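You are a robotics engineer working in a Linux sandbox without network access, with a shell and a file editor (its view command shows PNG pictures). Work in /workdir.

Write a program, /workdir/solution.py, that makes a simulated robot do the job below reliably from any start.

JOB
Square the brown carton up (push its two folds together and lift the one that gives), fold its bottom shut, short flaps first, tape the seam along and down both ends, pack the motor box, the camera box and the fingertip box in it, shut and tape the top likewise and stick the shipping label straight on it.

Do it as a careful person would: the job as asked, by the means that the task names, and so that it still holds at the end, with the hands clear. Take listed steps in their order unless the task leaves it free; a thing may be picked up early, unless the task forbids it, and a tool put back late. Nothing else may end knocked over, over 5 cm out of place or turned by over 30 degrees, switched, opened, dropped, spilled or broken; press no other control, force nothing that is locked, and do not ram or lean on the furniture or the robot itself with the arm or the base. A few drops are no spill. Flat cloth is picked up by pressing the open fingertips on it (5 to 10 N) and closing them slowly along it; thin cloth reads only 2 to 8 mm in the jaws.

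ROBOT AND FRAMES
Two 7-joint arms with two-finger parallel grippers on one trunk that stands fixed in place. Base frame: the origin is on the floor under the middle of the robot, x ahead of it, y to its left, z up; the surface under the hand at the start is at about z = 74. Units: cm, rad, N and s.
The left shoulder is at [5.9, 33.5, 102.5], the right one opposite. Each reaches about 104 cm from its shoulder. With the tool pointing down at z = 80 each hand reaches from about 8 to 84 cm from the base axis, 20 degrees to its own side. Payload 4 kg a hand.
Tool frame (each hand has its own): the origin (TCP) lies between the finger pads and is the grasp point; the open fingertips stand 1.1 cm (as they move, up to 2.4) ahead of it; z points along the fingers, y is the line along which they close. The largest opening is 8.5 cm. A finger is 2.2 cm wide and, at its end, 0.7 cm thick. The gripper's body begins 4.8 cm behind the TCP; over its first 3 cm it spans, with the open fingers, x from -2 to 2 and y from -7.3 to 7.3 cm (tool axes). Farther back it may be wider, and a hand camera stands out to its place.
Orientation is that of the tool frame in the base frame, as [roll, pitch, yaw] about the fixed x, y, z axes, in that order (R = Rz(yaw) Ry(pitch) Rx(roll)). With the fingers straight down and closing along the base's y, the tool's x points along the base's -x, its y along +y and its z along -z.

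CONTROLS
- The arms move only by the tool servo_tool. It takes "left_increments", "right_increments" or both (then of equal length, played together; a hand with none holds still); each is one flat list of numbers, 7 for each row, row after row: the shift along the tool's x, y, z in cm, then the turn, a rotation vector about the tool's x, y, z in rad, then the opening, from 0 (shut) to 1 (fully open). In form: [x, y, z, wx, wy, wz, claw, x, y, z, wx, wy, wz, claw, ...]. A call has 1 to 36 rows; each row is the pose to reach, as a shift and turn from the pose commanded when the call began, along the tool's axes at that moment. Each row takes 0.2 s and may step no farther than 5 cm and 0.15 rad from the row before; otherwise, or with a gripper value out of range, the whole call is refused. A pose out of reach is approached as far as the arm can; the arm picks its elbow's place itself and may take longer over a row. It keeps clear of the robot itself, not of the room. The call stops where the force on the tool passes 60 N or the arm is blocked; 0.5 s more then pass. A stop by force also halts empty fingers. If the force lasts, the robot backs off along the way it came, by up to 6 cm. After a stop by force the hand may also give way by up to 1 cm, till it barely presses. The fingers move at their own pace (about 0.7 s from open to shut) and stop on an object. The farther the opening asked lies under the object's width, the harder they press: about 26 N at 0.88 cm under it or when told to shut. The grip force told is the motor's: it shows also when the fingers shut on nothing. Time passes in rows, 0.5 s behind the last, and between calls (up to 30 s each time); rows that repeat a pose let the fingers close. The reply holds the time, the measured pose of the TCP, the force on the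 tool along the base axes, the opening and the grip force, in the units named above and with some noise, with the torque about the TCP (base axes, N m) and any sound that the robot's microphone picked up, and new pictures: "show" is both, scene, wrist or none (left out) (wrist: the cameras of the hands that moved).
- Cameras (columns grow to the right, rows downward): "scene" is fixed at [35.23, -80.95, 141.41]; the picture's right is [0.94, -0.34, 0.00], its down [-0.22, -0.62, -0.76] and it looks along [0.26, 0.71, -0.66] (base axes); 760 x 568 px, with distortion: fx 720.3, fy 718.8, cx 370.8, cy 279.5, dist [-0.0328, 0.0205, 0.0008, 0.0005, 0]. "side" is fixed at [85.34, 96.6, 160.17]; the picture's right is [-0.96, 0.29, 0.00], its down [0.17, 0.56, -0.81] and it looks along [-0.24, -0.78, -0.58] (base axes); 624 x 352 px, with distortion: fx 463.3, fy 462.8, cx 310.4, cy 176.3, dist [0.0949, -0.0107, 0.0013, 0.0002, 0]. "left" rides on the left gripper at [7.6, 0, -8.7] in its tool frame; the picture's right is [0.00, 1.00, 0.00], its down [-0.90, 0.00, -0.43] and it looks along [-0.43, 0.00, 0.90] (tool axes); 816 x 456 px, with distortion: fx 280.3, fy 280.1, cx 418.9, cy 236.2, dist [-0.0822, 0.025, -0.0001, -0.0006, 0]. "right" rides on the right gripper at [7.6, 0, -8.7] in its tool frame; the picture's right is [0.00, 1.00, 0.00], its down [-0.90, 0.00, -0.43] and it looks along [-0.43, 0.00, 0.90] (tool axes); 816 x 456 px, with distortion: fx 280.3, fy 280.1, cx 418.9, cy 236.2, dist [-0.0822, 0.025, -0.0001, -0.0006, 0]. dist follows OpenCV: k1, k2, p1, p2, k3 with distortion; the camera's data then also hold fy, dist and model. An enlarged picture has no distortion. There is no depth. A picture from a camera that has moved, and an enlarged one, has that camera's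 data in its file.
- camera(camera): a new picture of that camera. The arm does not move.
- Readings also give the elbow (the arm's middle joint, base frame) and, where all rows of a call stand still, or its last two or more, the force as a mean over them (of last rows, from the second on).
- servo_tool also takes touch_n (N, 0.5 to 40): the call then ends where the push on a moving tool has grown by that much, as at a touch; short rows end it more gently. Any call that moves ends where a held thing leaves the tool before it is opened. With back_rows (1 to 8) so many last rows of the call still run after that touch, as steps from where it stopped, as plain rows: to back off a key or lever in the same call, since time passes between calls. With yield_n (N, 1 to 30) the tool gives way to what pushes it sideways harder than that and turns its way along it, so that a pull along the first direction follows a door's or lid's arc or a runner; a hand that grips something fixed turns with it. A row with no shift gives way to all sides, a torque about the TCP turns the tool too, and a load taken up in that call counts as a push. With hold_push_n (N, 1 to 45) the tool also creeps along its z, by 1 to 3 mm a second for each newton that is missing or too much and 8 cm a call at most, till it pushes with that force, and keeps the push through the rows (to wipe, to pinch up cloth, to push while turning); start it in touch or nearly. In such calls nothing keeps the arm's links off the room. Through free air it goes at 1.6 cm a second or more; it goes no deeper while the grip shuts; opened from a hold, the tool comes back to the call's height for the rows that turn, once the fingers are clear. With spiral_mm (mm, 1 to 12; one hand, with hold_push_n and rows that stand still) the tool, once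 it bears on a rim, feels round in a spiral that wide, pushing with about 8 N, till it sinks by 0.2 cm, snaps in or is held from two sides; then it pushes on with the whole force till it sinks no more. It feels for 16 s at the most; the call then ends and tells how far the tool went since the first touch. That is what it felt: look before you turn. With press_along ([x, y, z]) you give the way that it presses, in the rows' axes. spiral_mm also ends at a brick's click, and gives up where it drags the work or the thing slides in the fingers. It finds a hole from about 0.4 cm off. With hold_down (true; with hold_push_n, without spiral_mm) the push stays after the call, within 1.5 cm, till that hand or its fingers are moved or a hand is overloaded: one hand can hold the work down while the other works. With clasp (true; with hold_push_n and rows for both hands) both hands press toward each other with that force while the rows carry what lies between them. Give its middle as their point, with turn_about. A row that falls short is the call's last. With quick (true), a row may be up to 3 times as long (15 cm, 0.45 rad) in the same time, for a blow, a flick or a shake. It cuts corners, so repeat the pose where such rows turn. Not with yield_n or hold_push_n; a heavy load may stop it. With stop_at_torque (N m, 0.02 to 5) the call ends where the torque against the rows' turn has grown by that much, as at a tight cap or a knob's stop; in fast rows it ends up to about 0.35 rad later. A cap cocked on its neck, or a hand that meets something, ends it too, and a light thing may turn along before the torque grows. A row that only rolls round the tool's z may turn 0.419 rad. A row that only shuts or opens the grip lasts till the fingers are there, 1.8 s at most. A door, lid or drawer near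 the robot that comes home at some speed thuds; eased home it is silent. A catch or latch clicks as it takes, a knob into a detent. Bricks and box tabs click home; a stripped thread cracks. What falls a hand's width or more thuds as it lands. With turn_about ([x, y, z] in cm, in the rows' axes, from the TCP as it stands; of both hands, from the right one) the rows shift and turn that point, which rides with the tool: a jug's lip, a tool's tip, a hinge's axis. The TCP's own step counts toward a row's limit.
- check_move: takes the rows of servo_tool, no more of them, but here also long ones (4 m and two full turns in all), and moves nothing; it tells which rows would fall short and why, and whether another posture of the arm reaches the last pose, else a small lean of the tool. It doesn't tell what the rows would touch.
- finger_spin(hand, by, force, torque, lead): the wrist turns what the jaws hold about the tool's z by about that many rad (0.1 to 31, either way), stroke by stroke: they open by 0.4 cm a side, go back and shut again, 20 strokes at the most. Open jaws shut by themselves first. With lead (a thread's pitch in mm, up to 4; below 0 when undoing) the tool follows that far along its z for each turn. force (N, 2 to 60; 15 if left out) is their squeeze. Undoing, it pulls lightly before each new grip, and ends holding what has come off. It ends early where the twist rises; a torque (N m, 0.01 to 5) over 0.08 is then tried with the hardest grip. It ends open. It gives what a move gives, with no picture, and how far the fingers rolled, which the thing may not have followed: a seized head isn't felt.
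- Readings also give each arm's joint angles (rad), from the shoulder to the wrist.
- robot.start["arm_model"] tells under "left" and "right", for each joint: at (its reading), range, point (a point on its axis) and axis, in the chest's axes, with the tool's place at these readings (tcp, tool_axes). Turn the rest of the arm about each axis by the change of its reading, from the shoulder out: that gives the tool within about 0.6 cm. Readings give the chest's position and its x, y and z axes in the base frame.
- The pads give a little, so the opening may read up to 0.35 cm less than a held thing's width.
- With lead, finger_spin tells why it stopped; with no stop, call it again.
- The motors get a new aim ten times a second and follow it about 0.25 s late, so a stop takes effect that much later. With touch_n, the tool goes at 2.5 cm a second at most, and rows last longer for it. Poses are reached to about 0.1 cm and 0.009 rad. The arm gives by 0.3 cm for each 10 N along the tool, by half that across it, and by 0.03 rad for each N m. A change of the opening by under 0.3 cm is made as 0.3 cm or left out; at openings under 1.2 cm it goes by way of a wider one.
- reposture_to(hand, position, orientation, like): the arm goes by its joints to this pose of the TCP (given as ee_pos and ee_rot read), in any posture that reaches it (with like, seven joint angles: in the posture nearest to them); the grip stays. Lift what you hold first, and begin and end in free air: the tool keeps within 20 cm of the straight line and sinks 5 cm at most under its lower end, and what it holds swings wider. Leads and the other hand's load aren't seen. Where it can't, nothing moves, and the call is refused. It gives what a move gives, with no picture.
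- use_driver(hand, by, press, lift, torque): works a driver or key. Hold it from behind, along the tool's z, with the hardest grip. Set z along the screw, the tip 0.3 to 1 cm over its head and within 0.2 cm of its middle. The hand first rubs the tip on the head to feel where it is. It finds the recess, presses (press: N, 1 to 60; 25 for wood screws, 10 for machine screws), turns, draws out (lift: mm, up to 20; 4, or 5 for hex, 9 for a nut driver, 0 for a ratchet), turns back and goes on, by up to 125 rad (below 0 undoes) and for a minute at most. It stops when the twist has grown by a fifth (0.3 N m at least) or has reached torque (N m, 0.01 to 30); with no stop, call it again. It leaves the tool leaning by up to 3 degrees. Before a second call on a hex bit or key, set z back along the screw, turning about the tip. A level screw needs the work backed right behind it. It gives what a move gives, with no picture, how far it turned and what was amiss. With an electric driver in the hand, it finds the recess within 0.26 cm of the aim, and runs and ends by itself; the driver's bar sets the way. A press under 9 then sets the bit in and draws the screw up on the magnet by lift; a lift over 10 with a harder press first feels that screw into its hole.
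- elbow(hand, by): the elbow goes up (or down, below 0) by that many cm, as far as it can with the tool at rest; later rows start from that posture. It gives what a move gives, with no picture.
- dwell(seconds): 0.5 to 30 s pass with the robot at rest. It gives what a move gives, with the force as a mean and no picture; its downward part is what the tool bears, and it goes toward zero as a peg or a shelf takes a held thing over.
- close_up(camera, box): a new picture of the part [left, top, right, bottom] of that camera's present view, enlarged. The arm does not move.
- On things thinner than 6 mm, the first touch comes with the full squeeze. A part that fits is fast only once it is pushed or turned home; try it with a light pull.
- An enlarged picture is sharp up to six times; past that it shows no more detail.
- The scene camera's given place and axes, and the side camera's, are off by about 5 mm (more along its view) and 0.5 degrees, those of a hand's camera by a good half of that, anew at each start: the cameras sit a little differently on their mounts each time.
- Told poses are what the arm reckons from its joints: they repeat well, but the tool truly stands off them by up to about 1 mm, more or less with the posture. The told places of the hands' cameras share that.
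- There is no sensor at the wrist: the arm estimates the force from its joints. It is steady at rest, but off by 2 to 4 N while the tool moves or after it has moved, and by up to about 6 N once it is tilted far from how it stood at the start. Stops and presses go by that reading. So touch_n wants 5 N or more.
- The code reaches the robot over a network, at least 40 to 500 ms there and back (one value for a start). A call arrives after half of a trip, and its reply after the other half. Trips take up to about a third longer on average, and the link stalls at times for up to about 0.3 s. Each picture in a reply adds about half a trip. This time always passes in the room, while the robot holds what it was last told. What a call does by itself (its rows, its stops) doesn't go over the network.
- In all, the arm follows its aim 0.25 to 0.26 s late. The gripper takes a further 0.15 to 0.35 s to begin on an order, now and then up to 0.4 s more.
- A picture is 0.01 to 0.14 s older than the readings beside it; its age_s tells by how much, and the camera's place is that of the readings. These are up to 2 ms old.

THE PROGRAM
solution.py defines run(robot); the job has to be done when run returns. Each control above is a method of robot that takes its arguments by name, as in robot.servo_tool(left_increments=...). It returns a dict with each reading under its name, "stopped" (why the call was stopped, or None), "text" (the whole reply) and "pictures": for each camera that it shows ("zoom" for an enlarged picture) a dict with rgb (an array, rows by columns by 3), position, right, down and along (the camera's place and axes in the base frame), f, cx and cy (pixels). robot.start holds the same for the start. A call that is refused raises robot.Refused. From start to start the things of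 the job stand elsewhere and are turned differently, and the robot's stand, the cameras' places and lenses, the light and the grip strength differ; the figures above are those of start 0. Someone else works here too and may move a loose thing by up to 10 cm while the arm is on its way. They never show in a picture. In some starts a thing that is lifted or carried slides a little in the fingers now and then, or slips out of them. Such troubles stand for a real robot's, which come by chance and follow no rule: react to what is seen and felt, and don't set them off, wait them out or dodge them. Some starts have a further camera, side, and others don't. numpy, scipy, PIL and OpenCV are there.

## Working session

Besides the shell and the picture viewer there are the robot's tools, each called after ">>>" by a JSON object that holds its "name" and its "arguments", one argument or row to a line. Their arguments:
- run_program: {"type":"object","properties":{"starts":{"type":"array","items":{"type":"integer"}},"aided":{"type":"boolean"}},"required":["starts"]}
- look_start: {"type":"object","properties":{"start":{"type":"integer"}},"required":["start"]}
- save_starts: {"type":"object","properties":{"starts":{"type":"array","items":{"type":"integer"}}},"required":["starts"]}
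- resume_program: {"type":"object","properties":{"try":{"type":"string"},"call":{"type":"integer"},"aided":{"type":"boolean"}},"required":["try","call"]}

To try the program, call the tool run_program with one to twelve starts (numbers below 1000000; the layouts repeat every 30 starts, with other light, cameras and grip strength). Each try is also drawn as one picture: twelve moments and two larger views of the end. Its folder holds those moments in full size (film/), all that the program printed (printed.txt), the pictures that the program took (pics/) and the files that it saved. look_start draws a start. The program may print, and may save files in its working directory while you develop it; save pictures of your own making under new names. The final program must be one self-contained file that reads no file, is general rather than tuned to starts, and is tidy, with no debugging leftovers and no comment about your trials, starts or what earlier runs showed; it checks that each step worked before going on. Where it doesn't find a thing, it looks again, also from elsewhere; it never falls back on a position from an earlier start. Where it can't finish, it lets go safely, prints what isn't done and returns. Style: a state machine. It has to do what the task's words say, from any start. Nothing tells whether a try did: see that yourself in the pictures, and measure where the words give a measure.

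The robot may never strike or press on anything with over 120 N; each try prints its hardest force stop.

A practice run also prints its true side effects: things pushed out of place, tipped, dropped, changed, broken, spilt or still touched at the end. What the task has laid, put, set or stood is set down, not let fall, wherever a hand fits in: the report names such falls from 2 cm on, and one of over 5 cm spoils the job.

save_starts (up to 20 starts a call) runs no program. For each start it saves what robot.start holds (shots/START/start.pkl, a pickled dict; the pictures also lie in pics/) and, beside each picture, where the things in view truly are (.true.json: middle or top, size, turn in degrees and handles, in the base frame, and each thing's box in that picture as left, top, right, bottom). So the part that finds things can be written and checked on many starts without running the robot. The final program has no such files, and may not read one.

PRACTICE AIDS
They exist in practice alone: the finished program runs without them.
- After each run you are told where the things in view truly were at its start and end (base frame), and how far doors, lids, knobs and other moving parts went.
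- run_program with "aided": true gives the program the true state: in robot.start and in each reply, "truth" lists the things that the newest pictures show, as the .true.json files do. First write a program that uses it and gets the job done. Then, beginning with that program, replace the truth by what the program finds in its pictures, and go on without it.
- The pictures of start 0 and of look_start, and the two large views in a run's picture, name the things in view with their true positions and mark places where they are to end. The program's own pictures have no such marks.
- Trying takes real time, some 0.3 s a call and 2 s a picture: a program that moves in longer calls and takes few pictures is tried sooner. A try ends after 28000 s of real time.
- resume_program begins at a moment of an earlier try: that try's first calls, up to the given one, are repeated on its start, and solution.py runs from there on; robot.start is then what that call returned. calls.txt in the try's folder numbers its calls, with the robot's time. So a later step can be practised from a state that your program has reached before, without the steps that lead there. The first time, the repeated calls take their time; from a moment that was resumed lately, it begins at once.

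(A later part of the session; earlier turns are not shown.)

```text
truly, at the end (base frame, cm): brown carton middle [57.4, -17.4, 79.2], turned -74.0 degrees; motor box middle [51.3, -15.7, 76.7], turned -165.0 degrees; brown carton inside top [48.5, -19.9, 74.8], turned -74.0 degrees; camera box middle [44.0, -17.7, 76.5], turned 15.0 degrees; fingertip box middle [47.5, -23.6, 76.2], turned 5.0 degrees; shipping label middle [51.8, -19.3, 84.5], turned -165.0 degrees; brown carton right top flap middle [50.2, -26.6, 83.9], turned to 89.9 degrees (shut 90.0, open 0.0); brown carton back top flap middle [44.2, -21.8, 84.3], turned to 90.1 degrees (shut 90.0, open 0.0); brown carton right wall middle [51.6, -31.0, 79.2], turned to 87.9 degrees (shut 90.0, open 0.0); red tape gun middle [46.0, -59.9, 76.9], turned 9.0 degrees; brown carton back wall middle [39.7, -23.0, 79.2], turned to 92.1 degrees (shut 90.0, open 0.0); brown carton front top flap middle [53.0, -18.6, 84.3], turned to 90.2 degrees (shut 90.0, open 0.0); masking tape middle [53.5, 27.0, 75.2], turned -90.0 degrees; brown carton right bottom flap middle [50.2, -26.6, 74.5], turned to 89.7 degrees (shut 90.0, open 0.0); brown carton left top flap middle [46.9, -13.8, 83.9], turned to 89.9 degrees (shut 90.0, open 0.0); brown carton back bottom flap middle [44.2, -21.8, 74.2], turned to 90.0 degrees (shut 90.0, open 0.0)
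truly, parts that move: brown carton back top flap turns from 90 (shut) to 0 (open) degrees: 0 at the start, 0 to 90.3 on the way, 90.1 at the end; brown carton right top flap turns from 90 (shut) to 0 (open) degrees: -0 at the start, -0 to 112.9 on the way, 89.9 at the end; brown carton back wall turns from 90 (shut) to 0 (open) degrees: 178 at the start, 45 to 178 on the way, 92.1 at the end; brown carton right wall turns from 90 (shut) to 0 (open) degrees: 2 at the start, 2 to 135 on the way, 87.9 at the end; brown carton front top flap turns from 90 (shut) to 0 (open) degrees: 0 at the start, 0 to 90.3 on the way, 90.2 at the end; brown carton left top flap turns from 90 (shut) to 0 (open) degrees: 0 at the start, 0 to 112.9 on the way, 89.9 at the end; brown carton left wall turns from 90 (shut) to 0 (open) degrees: 2 at the start, 2 to 135 on the way, 87.9 at the end; brown carton back bottom flap turns from 90 (shut) to 0 (open) degrees: 0 at the start, 0 to 90.4 on the way, 90 at the end
The gun has slipped from the jaws.
inject fingertip box stow:11 [47.0, -24.0, 99.0]
stow: INJECTED: the held thing left the tool
The fingertip box has slipped from the jaws.
The carton is packed, taped and labelled.

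start 16: the program ran to its end; ended at 1380 s after 577 calls; force stops 0; side effects: none; picture: runs/047_start16/film.png
truly, at the start (base frame, cm): brown carton middle [35.4, -11.0, 74.2], turned -85.0 degrees; motor box middle [30.2, 6.5, 76.0], turned -48.0 degrees; brown carton inside top [31.0, -11.4, 83.4], turned -85.0 degrees; camera box middle [40.0, 26.5, 75.7], turned 129.0 degrees; fingertip box middle [42.8, 12.6, 75.5], turned 118.0 degrees; shipping label middle [53.6, 13.8, 81.5], turned -83.0 degrees; label feeder middle [56.2, 14.1, 77.7], turned -83.0 degrees; brown carton left top flap middle [44.5, -8.3, 74.9], turned to 0.0 degrees (shut 90.0, open 0.0); brown carton front top flap middle [45.1, -10.1, 74.2], turned to 0.0 degrees (shut 90.0, open 0.0); brown carton left wall middle [35.3, -9.1, 74.9], turned to 2.0 degrees (shut 90.0, open 0.0); brown carton back top flap middle [46.7, -28.3, 75.2], turned to 0.0 degrees (shut 90.0, open 0.0); brown carton back wall middle [37.0, -29.1, 75.2], turned to 178.0 degrees (shut 90.0, open 0.0); brown carton right top flap middle [46.4, -30.2, 74.5], turned to -0.0 degrees (shut 90.0, open 0.0); brown carton right wall middle [37.2, -31.0, 74.5], turned to 2.0 degrees (shut 90.0, open 0.0); masking tape middle [53.5, 32.0, 75.2], turned -90.0 degrees; brown carton left bottom flap middle [26.0, -9.9, 74.9], turned to 0.0 degrees (shut 90.0, open 0.0)
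truly, at the end (base frame, cm): brown carton middle [57.4, -15.1, 79.2], turned -73.0 degrees; motor box middle [51.5, -13.4, 76.7], turned 17.0 degrees; brown carton inside top [48.5, -17.7, 74.8], turned -73.0 degrees; camera box middle [43.5, -15.8, 76.5], turned -163.0 degrees; fingertip box middle [47.6, -21.4, 76.2], turned 16.0 degrees; shipping label middle [52.0, -16.6, 84.5], turned -164.0 degrees; brown carton right top flap middle [50.4, -24.4, 83.9], turned to 89.9 degrees (shut 90.0, open 0.0); red tape gun middle [45.8, -54.9, 76.9], turned 9.0 degrees; brown carton back top flap middle [44.3, -19.7, 84.3], turned to 90.1 degrees (shut 90.0, open 0.0); brown carton right wall middle [51.8, -28.8, 79.2], turned to 87.9 degrees (shut 90.0, open 0.0); masking tape middle [53.5, 32.0, 75.2], turned -90.0 degrees; brown carton back wall middle [39.8, -21.0, 79.2], turned to 92.1 degrees (shut 90.0, open 0.0); brown carton front top flap middle [53.0, -16.4, 84.3], turned to 90.1 degrees (shut 90.0, open 0.0); pen pot middle [47.5, -72.0, 78.9], turned -90.0 degrees; brown carton left top flap middle [46.9, -11.7, 83.9], turned to 89.9 degrees (shut 90.0, open 0.0)
truly, parts that move: brown carton left top flap turns from 90 (shut) to 0 (open) degrees: 0 at the start, 0 to 112.4 on the way, 89.9 at the end; brown carton front top flap turns from 90 (shut) to 0 (open) degrees: 0 at the start, 0 to 90.3 on the way, 90.1 at the end; brown carton left wall turns from 90 (shut) to 0 (open) degrees: 2 at the start, 2 to 135 on the way, 87.9 at the end; brown carton back top flap turns from 90 (shut) to 0 (open) degrees: 0 at the start, 0 to 90.3 on the way, 90.1 at the end; brown carton back wall turns from 90 (shut) to 0 (open) degrees: 178 at the start, 45 to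 178 on the way, 92.1 at the end; brown carton right top flap turns from 90 (shut) to 0 (open) degrees: -0 at the start, -0 to 112.7 on the way, 89.9 at the end; brown carton right wall turns from 90 (shut) to 0 (open) degrees: 2 at the start, 2 to 135 on the way, 87.9 at the end; brown carton left bottom flap turns from 90 (shut) to 0 (open) degrees: 0 at the start, 0 to 161.2 on the way, 89.7 at the end
inject gun return_gun:6 [58.0, -37.0, 120.0]
return_gun: INJECTED: the held thing left the tool
The gun has slipped from the jaws.
fetch_gun: the right hand has no way to take the gun
The carton is packed, taped and labelled.

start 19: the program ran to its end; ended at 1547 s after 658 calls; force stops 0; side effects: camera box was let fall 4 cm into its place; picture: runs/047_start19/film.png
truly, at the start (base frame, cm): brown carton middle [42.1, -11.9, 74.2], turned -80.0 degrees; motor box middle [33.7, 23.0, 76.0], turned 0.0 degrees; brown carton inside top [37.7, -12.7, 83.4], turned -80.0 degrees; camera box middle [36.1, 5.2, 75.7], turned -113.0 degrees; fingertip box middle [43.4, 16.2, 75.5], turned 57.0 degrees; shipping label middle [53.8, 11.5, 81.5], turned -77.0 degrees; brown carton back wall middle [45.2, -29.9, 75.2], turned to 178.0 degrees (shut 90.0, open 0.0); brown carton back top flap middle [54.7, -28.2, 75.2], turned to 0.0 degrees (shut 90.0, open 0.0); brown carton right wall middle [45.5, -31.8, 74.5], turned to 2.0 degrees (shut 90.0, open 0.0); brown carton right top flap middle [54.7, -30.2, 74.5], turned to -0.0 degrees (shut 90.0, open 0.0); brown carton back bottom flap middle [35.6, -31.5, 75.2], turned to 0.0 degrees (shut 90.0, open 0.0); label feeder middle [56.3, 12.1, 77.7], turned -77.0 degrees; brown carton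 right bottom flap middle [36.3, -33.3, 74.5], turned to -0.0 degrees (shut 90.0, open 0.0); brown carton left wall middle [41.8, -10.1, 74.9], turned to 2.0 degrees (shut 90.0, open 0.0); brown carton front top flap middle [51.7, -10.3, 74.2], turned to 0.0 degrees (shut 90.0, open 0.0); brown carton left top flap middle [51.0, -8.5, 74.9], turned to 0.0 degrees (shut 90.0, open 0.0)
truly, at the end (base frame, cm): brown carton middle [55.9, -15.7, 79.2], turned -76.0 degrees; motor box middle [50.2, -13.6, 76.7], turned 14.0 degrees; brown carton inside top [46.9, -18.0, 74.8], turned -76.0 degrees; camera box middle [42.1, -15.8, 76.5], turned -165.0 degrees; fingertip box middle [45.9, -21.6, 76.2], turned 14.0 degrees; shipping label middle [50.5, -17.2, 84.5], turned -165.0 degrees; brown carton right top flap middle [48.5, -24.6, 83.9], turned to 89.9 degrees (shut 90.0, open 0.0); red tape gun middle [45.9, -54.6, 76.9], turned 10.0 degrees; brown carton right wall middle [49.8, -29.0, 79.2], turned to 88.6 degrees (shut 90.0, open 0.0); brown carton back top flap middle [42.5, -19.5, 84.3], turned to 90.1 degrees (shut 90.0, open 0.0); masking tape middle [53.5, 32.0, 75.2], turned -90.0 degrees; brown carton front top flap middle [51.5, -16.8, 84.3], turned to 90.1 degrees (shut 90.0, open 0.0); brown carton back wall middle [38.1, -20.7, 79.2], turned to 91.4 degrees (shut 90.0, open 0.0); pen pot middle [47.5, -72.0, 78.9], turned -90.0 degrees; brown carton left top flap middle [45.5, -11.8, 83.9], turned to 89.9 degrees (shut 90.0, open 0.0)
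truly, parts that move: brown carton back wall turns from 90 (shut) to 0 (open) degrees: 178 at the start, 45 to 178 on the way, 91.4 at the end; brown carton back top flap turns from 90 (shut) to 0 (open) degrees: 0 at the start, 0 to 90.4 on the way, 90.1 at the end; brown carton right wall turns from 90 (shut) to 0 (open) degrees: 2 at the start, 2 to 135 on the way, 88.6 at the end; brown carton right top flap turns from 90 (shut) to 0 (open) degrees: -0 at the start, -0 to 113.4 on the way, 89.9 at the end; brown carton back bottom flap turns from 90 (shut) to 0 (open) degrees: 0 at the start, 0 to 90.4 on the way, 90 at the end; brown carton right bottom flap turns from 90 (shut) to 0 (open) degrees: -0 at the start, -0 to 159 on the way, 89.7 at the end; brown carton left wall turns from 90 (shut) to 0 (open) degrees: 2 at the start, 2 to 135 on the way, 88.6 at the end; brown carton front top flap turns from 90 (shut) to 0 (open) degrees: 0 at the start, -0.1 to 90.3 on the way, 90.1 at the end
The camera box has slipped from the jaws.
inject camera box set_down:3 [41.0, -16.0, 83.0]
stow: INJECTED: the held thing left the tool
The camera box has slipped from the jaws.
The carton is packed, taped and labelled.

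start 20: the program ran to its end; ended at 1098 s after 464 calls; force stops 0; side effects: none; picture: runs/047_start20/film.png
truly, at the start (base frame, cm): brown carton middle [48.6, -19.6, 74.2], turned -92.0 degrees; motor box middle [37.1, 8.0, 76.0], turned -82.0 degrees; brown carton inside top [44.1, -19.4, 83.4], turned -92.0 degrees; camera box middle [50.1, 12.0, 75.7], turned -98.0 degrees; fingertip box middle [52.5, 1.1, 75.5], turned -172.0 degrees; shipping label middle [65.0, -0.4, 81.5], turned -112.0 degrees; brown carton back wall middle [48.0, -37.7, 75.2], turned to 178.0 degrees (shut 90.0, open 0.0); brown carton back top flap middle [57.7, -38.0, 75.2], turned to 0.0 degrees (shut 90.0, open 0.0); brown carton right wall middle [47.9, -39.7, 74.5], turned to 2.0 degrees (shut 90.0, open 0.0); brown carton right top flap middle [57.2, -39.9, 74.5], turned to -0.0 degrees (shut 90.0, open 0.0); brown carton back bottom flap middle [38.3, -37.4, 75.2], turned to 0.0 degrees (shut 90.0, open 0.0); brown carton right bottom flap middle [38.7, -39.4, 74.5], turned to -0.0 degrees (shut 90.0, open 0.0); brown carton front top flap middle [58.3, -19.9, 74.2], turned to 0.0 degrees (shut 90.0, open 0.0); brown carton left wall middle [48.6, -17.6, 74.9], turned to 2.0 degrees (shut 90.0, open 0.0); brown carton left top flap middle [57.9, -17.9, 74.9], turned to 0.0 degrees (shut 90.0, open 0.0); masking tape middle [63.5, 22.0, 75.2], turned -90.0 degrees
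truly, at the end (base frame, cm): brown carton middle [54.9, -17.0, 79.2], turned -72.0 degrees; motor box middle [49.0, -15.6, 76.7], turned 17.0 degrees; brown carton inside top [46.1, -19.8, 74.8], turned -72.0 degrees; fingertip box middle [49.1, -22.6, 76.2], turned -162.0 degrees; shipping label middle [65.0, -0.4, 81.5], turned -112.0 degrees; brown carton back top flap middle [41.0, -22.1, 87.1], turned to 53.2 degrees (shut 90.0, open 0.0); brown carton right top flap middle [48.0, -26.4, 84.0], turned to 89.0 degrees (shut 90.0, open 0.0); brown carton right wall middle [49.6, -30.8, 79.2], turned to 87.9 degrees (shut 90.0, open 0.0); brown carton back wall middle [37.4, -23.2, 79.2], turned to 92.1 degrees (shut 90.0, open 0.0); brown carton front top flap middle [51.6, -18.0, 87.3], turned to 48.9 degrees (shut 90.0, open 0.0); brown carton left top flap middle [44.3, -13.8, 84.0], turned to 88.9 degrees (shut 90.0, open 0.0)
truly, parts that move: brown carton back wall turns from 90 (shut) to 0 (open) degrees: 178 at the start, 45 to 178 on the way, 92.1 at the end; brown carton back top flap turns from 90 (shut) to 0 (open) degrees: 0 at the start, -0.3 to 90.3 on the way, 53.2 at the end; brown carton right wall turns from 90 (shut) to 0 (open) degrees: 2 at the start, 2 to 135 on the way, 87.9 at the end; brown carton right top flap turns from 90 (shut) to 0 (open) degrees: -0 at the start, -0 to 114.4 on the way, 89 at the end; brown carton back bottom flap turns from 90 (shut) to 0 (open) degrees: 0 at the start, 0 to 90.4 on the way, 90 at the end; brown carton right bottom flap turns from 90 (shut) to 0 (open) degrees: -0 at the start, -0 to 161 on the way, 89.8 at the end; brown carton front top flap turns from 90 (shut) to 0 (open) degrees: 0 at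 the start, 0 to 89.4 on the way, 48.9 at the end; brown carton left wall turns from 90 (shut) to 0 (open) degrees: 2 at the start, 2 to 135 on the way, 87.9 at the end
fetch_gun: the right hand has no way to take the gun
fetch_gun: the right hand has no way to take the gun
fetch_gun: the right hand has no way to take the gun
fetch_gun: the right hand has no way to take the gun
Not done: tape the top, stick the label on.

start 22: the program ran to its end; ended at 336 s after 126 calls; force stops 0; side effects: none; picture: runs/047_start22/film.png
truly, at the start (base frame, cm): brown carton middle [41.7, -20.8, 74.2], turned -69.0 degrees; motor box middle [30.7, -2.8, 76.0], turned 20.0 degrees; brown carton inside top [37.5, -22.4, 83.4], turned -69.0 degrees; camera box middle [40.6, 13.4, 75.7], turned 158.0 degrees; fingertip box middle [44.9, 3.4, 75.5], turned 12.0 degrees; shipping label middle [56.2, 0.6, 81.5], turned -97.0 degrees; brown carton back wall middle [48.2, -37.8, 75.2], turned to 178.0 degrees (shut 90.0, open 0.0); brown carton right wall middle [48.9, -39.6, 74.5], turned to 2.0 degrees (shut 90.0, open 0.0); brown carton back top flap middle [57.3, -34.3, 75.2], turned to 0.0 degrees (shut 90.0, open 0.0); brown carton right top flap middle [57.6, -36.2, 74.5], turned to -0.0 degrees (shut 90.0, open 0.0); masking tape middle [53.5, 17.0, 75.2], turned -90.0 degrees; label feeder middle [58.8, 0.3, 77.7], turned -97.0 degrees; brown carton right bottom flap middle [40.2, -42.9, 74.5], turned to -0.0 degrees (shut 90.0, open 0.0); brown carton back bottom flap middle [39.2, -41.2, 75.2], turned to 0.0 degrees (shut 90.0, open 0.0); red tape gun middle [45.9, -69.6, 76.9], turned 10.0 degrees; leaflet middle [79.9, -24.9, 87.3],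 turned -95.0 degrees
truly, at the end (base frame, cm): brown carton middle [35.1, -24.4, 88.2], turned -72.0 degrees; motor box middle [30.7, -2.8, 76.0], turned 20.0 degrees; brown carton inside top [43.9, -21.5, 92.7], turned -72.0 degrees; camera box middle [40.6, 13.4, 75.7], turned 158.0 degrees; fingertip box middle [44.9, 3.4, 75.5], turned 12.0 degrees; shipping label middle [56.2, 0.6, 81.5], turned -97.0 degrees; brown carton front bottom flap middle [38.5, -23.3, 96.3], turned to 49.9 degrees (shut 90.0, open 0.0); brown carton right bottom flap middle [46.2, -28.1, 92.6], turned to 94.5 degrees (shut 90.0, open 0.0); brown carton right wall middle [47.5, -32.5, 88.2], turned to 87.9 degrees (shut 90.0, open 0.0); brown carton back bottom flap middle [49.6, -20.4, 96.3], turned to 49.8 degrees (shut 90.0, open 0.0); brown carton left bottom flap middle [41.9, -15.6, 92.8], turned to 92.1 degrees (shut 90.0, open 0.0); brown carton right top flap middle [47.5, -32.5, 79.0], turned to 0.0 degrees (shut 90.0, open 0.0); brown carton back wall middle [53.0, -19.3, 88.2], turned to 92.1 degrees (shut 90.0, open 0.0); brown carton front top flap middle [35.2, -24.4, 78.6], turned to 1.5 degrees (shut 90.0, open 0.0); brown carton left wall middle [40.6, -11.2, 88.2], turned to 87.9 degrees (shut 90.0, open 0.0); red tape gun middle [45.9, -69.6, 76.9], turned 10.0 degrees
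truly, parts that move: brown carton back wall turns from 90 (shut) to 0 (open) degrees: 178 at the start, 45 to 178 on the way, 92.1 at the end; brown carton right wall turns from 90 (shut) to 0 (open) degrees: 2 at the start, 2 to 135 on the way, 87.9 at the end; brown carton back top flap turns from 90 (shut) to 0 (open) degrees: 0 at the start, -0.2 to 0.2 on the way, -0.2 at the end; brown carton right top flap turns from 90 (shut) to 0 (open) degrees: -0 at the start, -0 to -0 on the way, 0 at the end; brown carton right bottom flap turns from 90 (shut) to 0 (open) degrees: -0 at the start, -0 to 161.5 on the way, 94.5 at the end; brown carton back bottom flap turns from 90 (shut) to 0 (open) degrees: 0 at the start, 0 to 90.4 on the way, 49.8 at the end; brown carton front bottom flap turns from 90 (shut) to 0 (open) degrees: 0 at the start, 0 to 90.3 on the way, 49.9 at the end; brown carton left bottom flap turns from 90 (shut) to 0 (open) degrees: 0 at the start, 0 to 158 on the way, 92.1 at the end
fetch_gun: the right hand has no way to take the gun
fetch_gun: the right hand has no way to take the gun
fetch_gun: the right hand has no way to take the gun
fetch_gun: the right hand has no way to take the gun
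Not done: tape the bottom, pack the motor box, pack the camera box, pack the fingertip box, shut the top, tape

start 25: the program ran to its end; ended at 1151 s after 391 calls; force stops 0; side effects: pk motor was dropped, not set down; motor box was let fall 23 cm into its place; picture: runs/047_start25/film.png
truly, at the start (base frame, cm): brown carton middle [42.0, -13.2, 74.2], turned -89.0 degrees; motor box middle [40.6, 14.0, 76.0], turned 15.0 degrees; brown carton inside top [37.5, -13.3, 83.4], turned -89.0 degrees; camera box middle [47.7, 5.9, 75.7], turned 94.0 degrees; fingertip box middle [48.5, 29.1, 75.5], turned 101.0 degrees; shipping label middle [59.2, 14.0, 81.5], turned -70.0 degrees; brown carton left top flap middle [51.2, -11.2, 74.9], turned to 0.0 degrees (shut 90.0, open 0.0); brown carton front top flap middle [51.7, -13.1, 74.2], turned to 0.0 degrees (shut 90.0, open 0.0); brown carton back top flap middle [51.9, -31.3, 75.2], turned to 0.0 degrees (shut 90.0, open 0.0); brown carton left wall middle [42.0, -11.3, 74.9], turned to 2.0 degrees (shut 90.0, open 0.0); brown carton back wall middle [42.3, -31.4, 75.2], turned to 178.0 degrees (shut 90.0, open 0.0); brown carton right top flap middle [51.6, -33.2, 74.5], turned to -0.0 degrees (shut 90.0, open 0.0); brown carton right wall middle [42.3, -33.4, 74.5], turned to 2.0 degrees (shut 90.0, open 0.0); masking tape middle [58.5, 32.0, 75.2], turned -90.0 degrees; brown carton left bottom flap middle [32.7, -11.5, 74.9], turned to 0.0 degrees (shut 90.0, open 0.0); label feeder middle [61.6, 14.9, 77.7], turned -70.0 degrees
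truly, at the end (base frame, cm): brown carton middle [56.9, -10.9, 79.2], turned -73.0 degrees; motor box middle [36.4, 1.1, 76.0], turned -119.0 degrees; brown carton inside top [48.0, -13.7, 74.8], turned -73.0 degrees; camera box middle [48.2, 5.9, 75.7], turned 92.0 degrees; fingertip box middle [48.5, 29.1, 75.5], turned 101.0 degrees; shipping label middle [59.2, 14.0, 81.5], turned -70.0 degrees; brown carton right top flap middle [51.5, -24.6, 88.5], turned to 0.0 degrees (shut 90.0, open 0.0); brown carton back top flap middle [39.4, -16.9, 88.9], turned to 0.7 degrees (shut 90.0, open 0.0); brown carton right wall middle [51.5, -24.6, 79.2], turned to 88.3 degrees (shut 90.0, open 0.0); brown carton back wall middle [39.3, -17.0, 79.2], turned to 91.7 degrees (shut 90.0, open 0.0); pen pot middle [52.6, -72.5, 78.9], turned -92.0 degrees; brown carton front top flap middle [56.8, -10.9, 88.9], turned to 0.8 degrees (shut 90.0, open 0.0)
truly, parts that move: brown carton left top flap turns from 90 (shut) to 0 (open) degrees: 0 at the start, 0 to 0 on the way, -0 at the end; brown carton front top flap turns from 90 (shut) to 0 (open) degrees: 0 at the start, 0 to 1.4 on the way, 0.8 at the end; brown carton back top flap turns from 90 (shut) to 0 (open) degrees: 0 at the start, -0.6 to 0.8 on the way, 0.7 at the end; brown carton left wall turns from 90 (shut) to 0 (open) degrees: 2 at the start, 2 to 135 on the way, 88.3 at the end; brown carton back wall turns from 90 (shut) to 0 (open) degrees: 178 at the start, 45 to 178 on the way, 91.7 at the end; brown carton right top flap turns from 90 (shut) to 0 (open) degrees: -0 at the start, -0 to -0 on the way, 0 at the end; brown carton right wall turns from 90 (shut) to 0 (open) degrees: 2 at the start, 2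 to 135 on the way, 88.3 at the end; brown carton left bottom flap turns from 90 (shut) to 0 (open) degrees: 0 at the start, 0 to 158.3 on the way, 90.2 at the end
pack: no hand can get at the motor box
pack: no hand can get at the motor box
pack: no hand can get at the motor box
pack: no hand can get at the motor box
Not done: pack the motor box, pack the camera box, pack the fingertip box, shut the top, tape the top, stick t

start 26: the program ran to its end; ended at 549 s after 225 calls; force stops 0; side effects: none; picture: runs/047_start26/film.png
truly, at the start (base frame, cm): brown carton middle [47.1, -20.7, 74.2], turned -92.0 degrees; motor box middle [28.0, 2.8, 76.0], turned -9.0 degrees; brown carton inside top [42.7, -20.6, 83.4], turned -92.0 degrees; camera box middle [42.0, 16.6, 75.7], turned 97.0 degrees; fingertip box middle [44.7, 0.6, 75.5], turned 85.0 degrees; shipping label middle [54.0, 8.0, 81.5], turned -90.0 degrees; brown carton back top flap middle [56.2, -39.2, 75.2], turned to 0.0 degrees (shut 90.0, open 0.0); label feeder middle [56.6, 8.0, 77.7], turned -90.0 degrees; brown carton back wall middle [46.5, -38.9, 75.2], turned to 178.0 degrees (shut 90.0, open 0.0); brown carton right top flap middle [55.8, -41.1, 74.5], turned to -0.0 degrees (shut 90.0, open 0.0); brown carton right wall middle [46.5, -40.8, 74.5], turned to 2.0 degrees (shut 90.0, open 0.0); brown carton front top flap middle [56.8, -21.0, 74.2], turned to 0.0 degrees (shut 90.0, open 0.0); brown carton left top flap middle [56.5, -19.1, 74.9], turned to 0.0 degrees (shut 90.0, open 0.0); brown carton left wall middle [47.2, -18.8, 74.9], turned to 2.0 degrees (shut 90.0, open 0.0); masking tape middle [53.5, 27.0, 75.2], turned -90.0 degrees; brown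 carton back bottom flap middle [36.9, -38.6, 75.2], turned to 0.0 degrees (shut 90.0, open 0.0)
truly, at the end (base frame, cm): brown carton middle [38.1, -24.4, 88.2], turned -74.0 degrees; motor box middle [28.0, 2.8, 76.0], turned -9.0 degrees; brown carton inside top [47.1, -21.9, 92.7], turned -74.0 degrees; camera box middle [42.0, 16.6, 75.7], turned 97.0 degrees; fingertip box middle [44.7, 0.6, 75.5], turned 85.0 degrees; shipping label middle [54.0, 8.0, 81.5], turned -90.0 degrees; brown carton right bottom flap middle [49.0, -28.4, 92.6], turned to 93.5 degrees (shut 90.0, open 0.0); brown carton front bottom flap middle [41.6, -23.4, 96.2], turned to 51.9 degrees (shut 90.0, open 0.0); brown carton right wall middle [50.2, -32.9, 88.2], turned to 88.4 degrees (shut 90.0, open 0.0); brown carton back bottom flap middle [52.6, -20.9, 96.1], turned to 53.1 degrees (shut 90.0, open 0.0); brown carton left bottom flap middle [45.2, -15.8, 92.7], turned to 93.1 degrees (shut 90.0, open 0.0); brown carton right top flap middle [50.1, -32.8, 79.0], turned to 1.4 degrees (shut 90.0, open 0.0); brown carton back wall middle [56.1, -19.9, 88.2], turned to 91.6 degrees (shut 90.0, open 0.0); red tape gun middle [56.1, -36.4, 76.7], turned 16.0 degrees; brown carton front top flap middle [38.2, -24.4, 78.6], turned to 1.3 degrees (shut 90.0, open 0.0); brown carton left wall middle [44.1, -11.4, 88.2], turned to 88.4 degrees (shut 90.0, open 0.0)
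truly, parts that move: brown carton back top flap turns from 90 (shut) to 0 (open) degrees: 0 at the start, -0.5 to 0.6 on the way, 0.6 at the end; brown carton back wall turns from 90 (shut) to 0 (open) degrees: 178 at the start, 45 to 178 on the way, 91.6 at the end; brown carton right top flap turns from 90 (shut) to 0 (open) degrees: -0 at the start, -0 to 1.5 on the way, 1.4 at the end; brown carton right wall turns from 90 (shut) to 0 (open) degrees: 2 at the start, 2 to 135 on the way, 88.4 at the end; brown carton front top flap turns from 90 (shut) to 0 (open) degrees: 0 at the start, 0 to 1.6 on the way, 1.3 at the end; brown carton left top flap turns from 90 (shut) to 0 (open) degrees: 0 at the start, 0 to 0 on the way, -0 at the end; brown carton left wall turns from 90 (shut) to 0 (open) degrees: 2 at the start, 2 to 135 on the way, 88.4 at the end; brown carton back bottom flap turns from 90 (shut) to 0 (open) degrees: 0 at the start, -1.5 to 90.4 on the way, 53.1 at the end
fetch_gun: the right hand has no way to take the gun
fetch_gun: the right hand has no way to take the gun
fetch_gun: the right hand has no way to take the gun
fetch_gun: the right hand has no way to take the gun
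Not done: tape the bottom, pack the motor box, pack the camera box, pack the fingertip box, shut the top, tape
```

```bash
cd /workdir; wc -l parts/*.py; for s in 8 22; do echo "=== $s"; grep -E '^(==|[a-z]|  > station|  > plan)|STOP|snap' runs/047_start$s/log.txt | cut -c1-220 | tail -30; done
```

```text
   144 parts/a_base.py
   407 parts/b_arm.py
   256 parts/c_vision.py
   260 parts/d_things.py
   294 parts/e_paths.py
   940 parts/f_job.py
  2301 total
=== 8
  > plan right #1 cost 0.3
== place_flat  call 24  t 51  cpu 18
== open_up  call 28  t 59  cpu 23
  > plan left #0 cost 1.2
  > plan right #0 cost 0.8
== square  call 38  t 109  cpu 28
  > plan left #8 cost 2.8
  > plan right #4 cost 0.7
== square  call 57  t 152  cpu 31
== turn  call 63  t 162  cpu 32
  > station Carton(48.0 -26.0 18.0 90.0 92.6 0.0 0.0 0.0 0.0 0.0)
  > plan left #21 cost 0.3
  > plan right #0 cost 1.7
== turn  call 74  t 199  cpu 39
== fold_short  call 79  t 211  cpu 39
  > plan left #0 cost 1.2
  > plan right #1 cost 2.1
== fold_short  call 90  t 237  cpu 41
== fold_bottom  call 94  t 246  cpu 41
  > plan left #0 cost 2.3
  > plan right #4 cost 1.3
== fold_bottom  call 103  t 274  cpu 43
== fetch_gun  call 108  t 283  cpu 43
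fetch_gun: the right hand has no way to take the gun
== fetch_gun  call 111  t 289  cpu 44
fetch_gun: the right hand has no way to take the gun
== fetch_gun  call 114  t 295  cpu 45
fetch_gun: the right hand has no way to take the gun
== fetch_gun  call 117  t 300  cpu 47
fetch_gun: the right hand has no way to take the gun
=== 22
  > plan right #1 cost 0.4
== place_flat  call 24  t 75  cpu 38
== open_up  call 28  t 82  cpu 43
  > plan left #12 cost 1.7
  > plan right #0 cost 0.3
== square  call 38  t 132  cpu 48
  > plan left #8 cost 2.9
  > plan right #0 cost 0.1
== square  call 57  t 176  cpu 51
== turn  call 63  t 184  cpu 52
  > station Carton(44.0 -22.0 18.0 90.0 92.6 0.0 0.0 0.0 0.0 0.0)
  > plan left #23 cost 0.4
  > plan right #1 cost 1.2
== turn  call 79  t 229  cpu 63
== fold_short  call 83  t 239  cpu 63
  > plan left #0 cost 1.4
  > plan right #1 cost 1.2
== fold_short  call 94  t 267  cpu 65
== fold_bottom  call 98  t 275  cpu 65
  > plan left #1 cost 1.6
  > plan right #1 cost 1.6
== fold_bottom  call 108  t 300  cpu 67
== fetch_gun  call 112  t 307  cpu 67
fetch_gun: the right hand has no way to take the gun
== fetch_gun  call 115  t 314  cpu 69
fetch_gun: the right hand has no way to take the gun
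== fetch_gun  call 118  t 320  cpu 70
fetch_gun: the right hand has no way to take the gun
== fetch_gun  call 121  t 325  cpu 71
fetch_gun: the right hand has no way to take the gun
```

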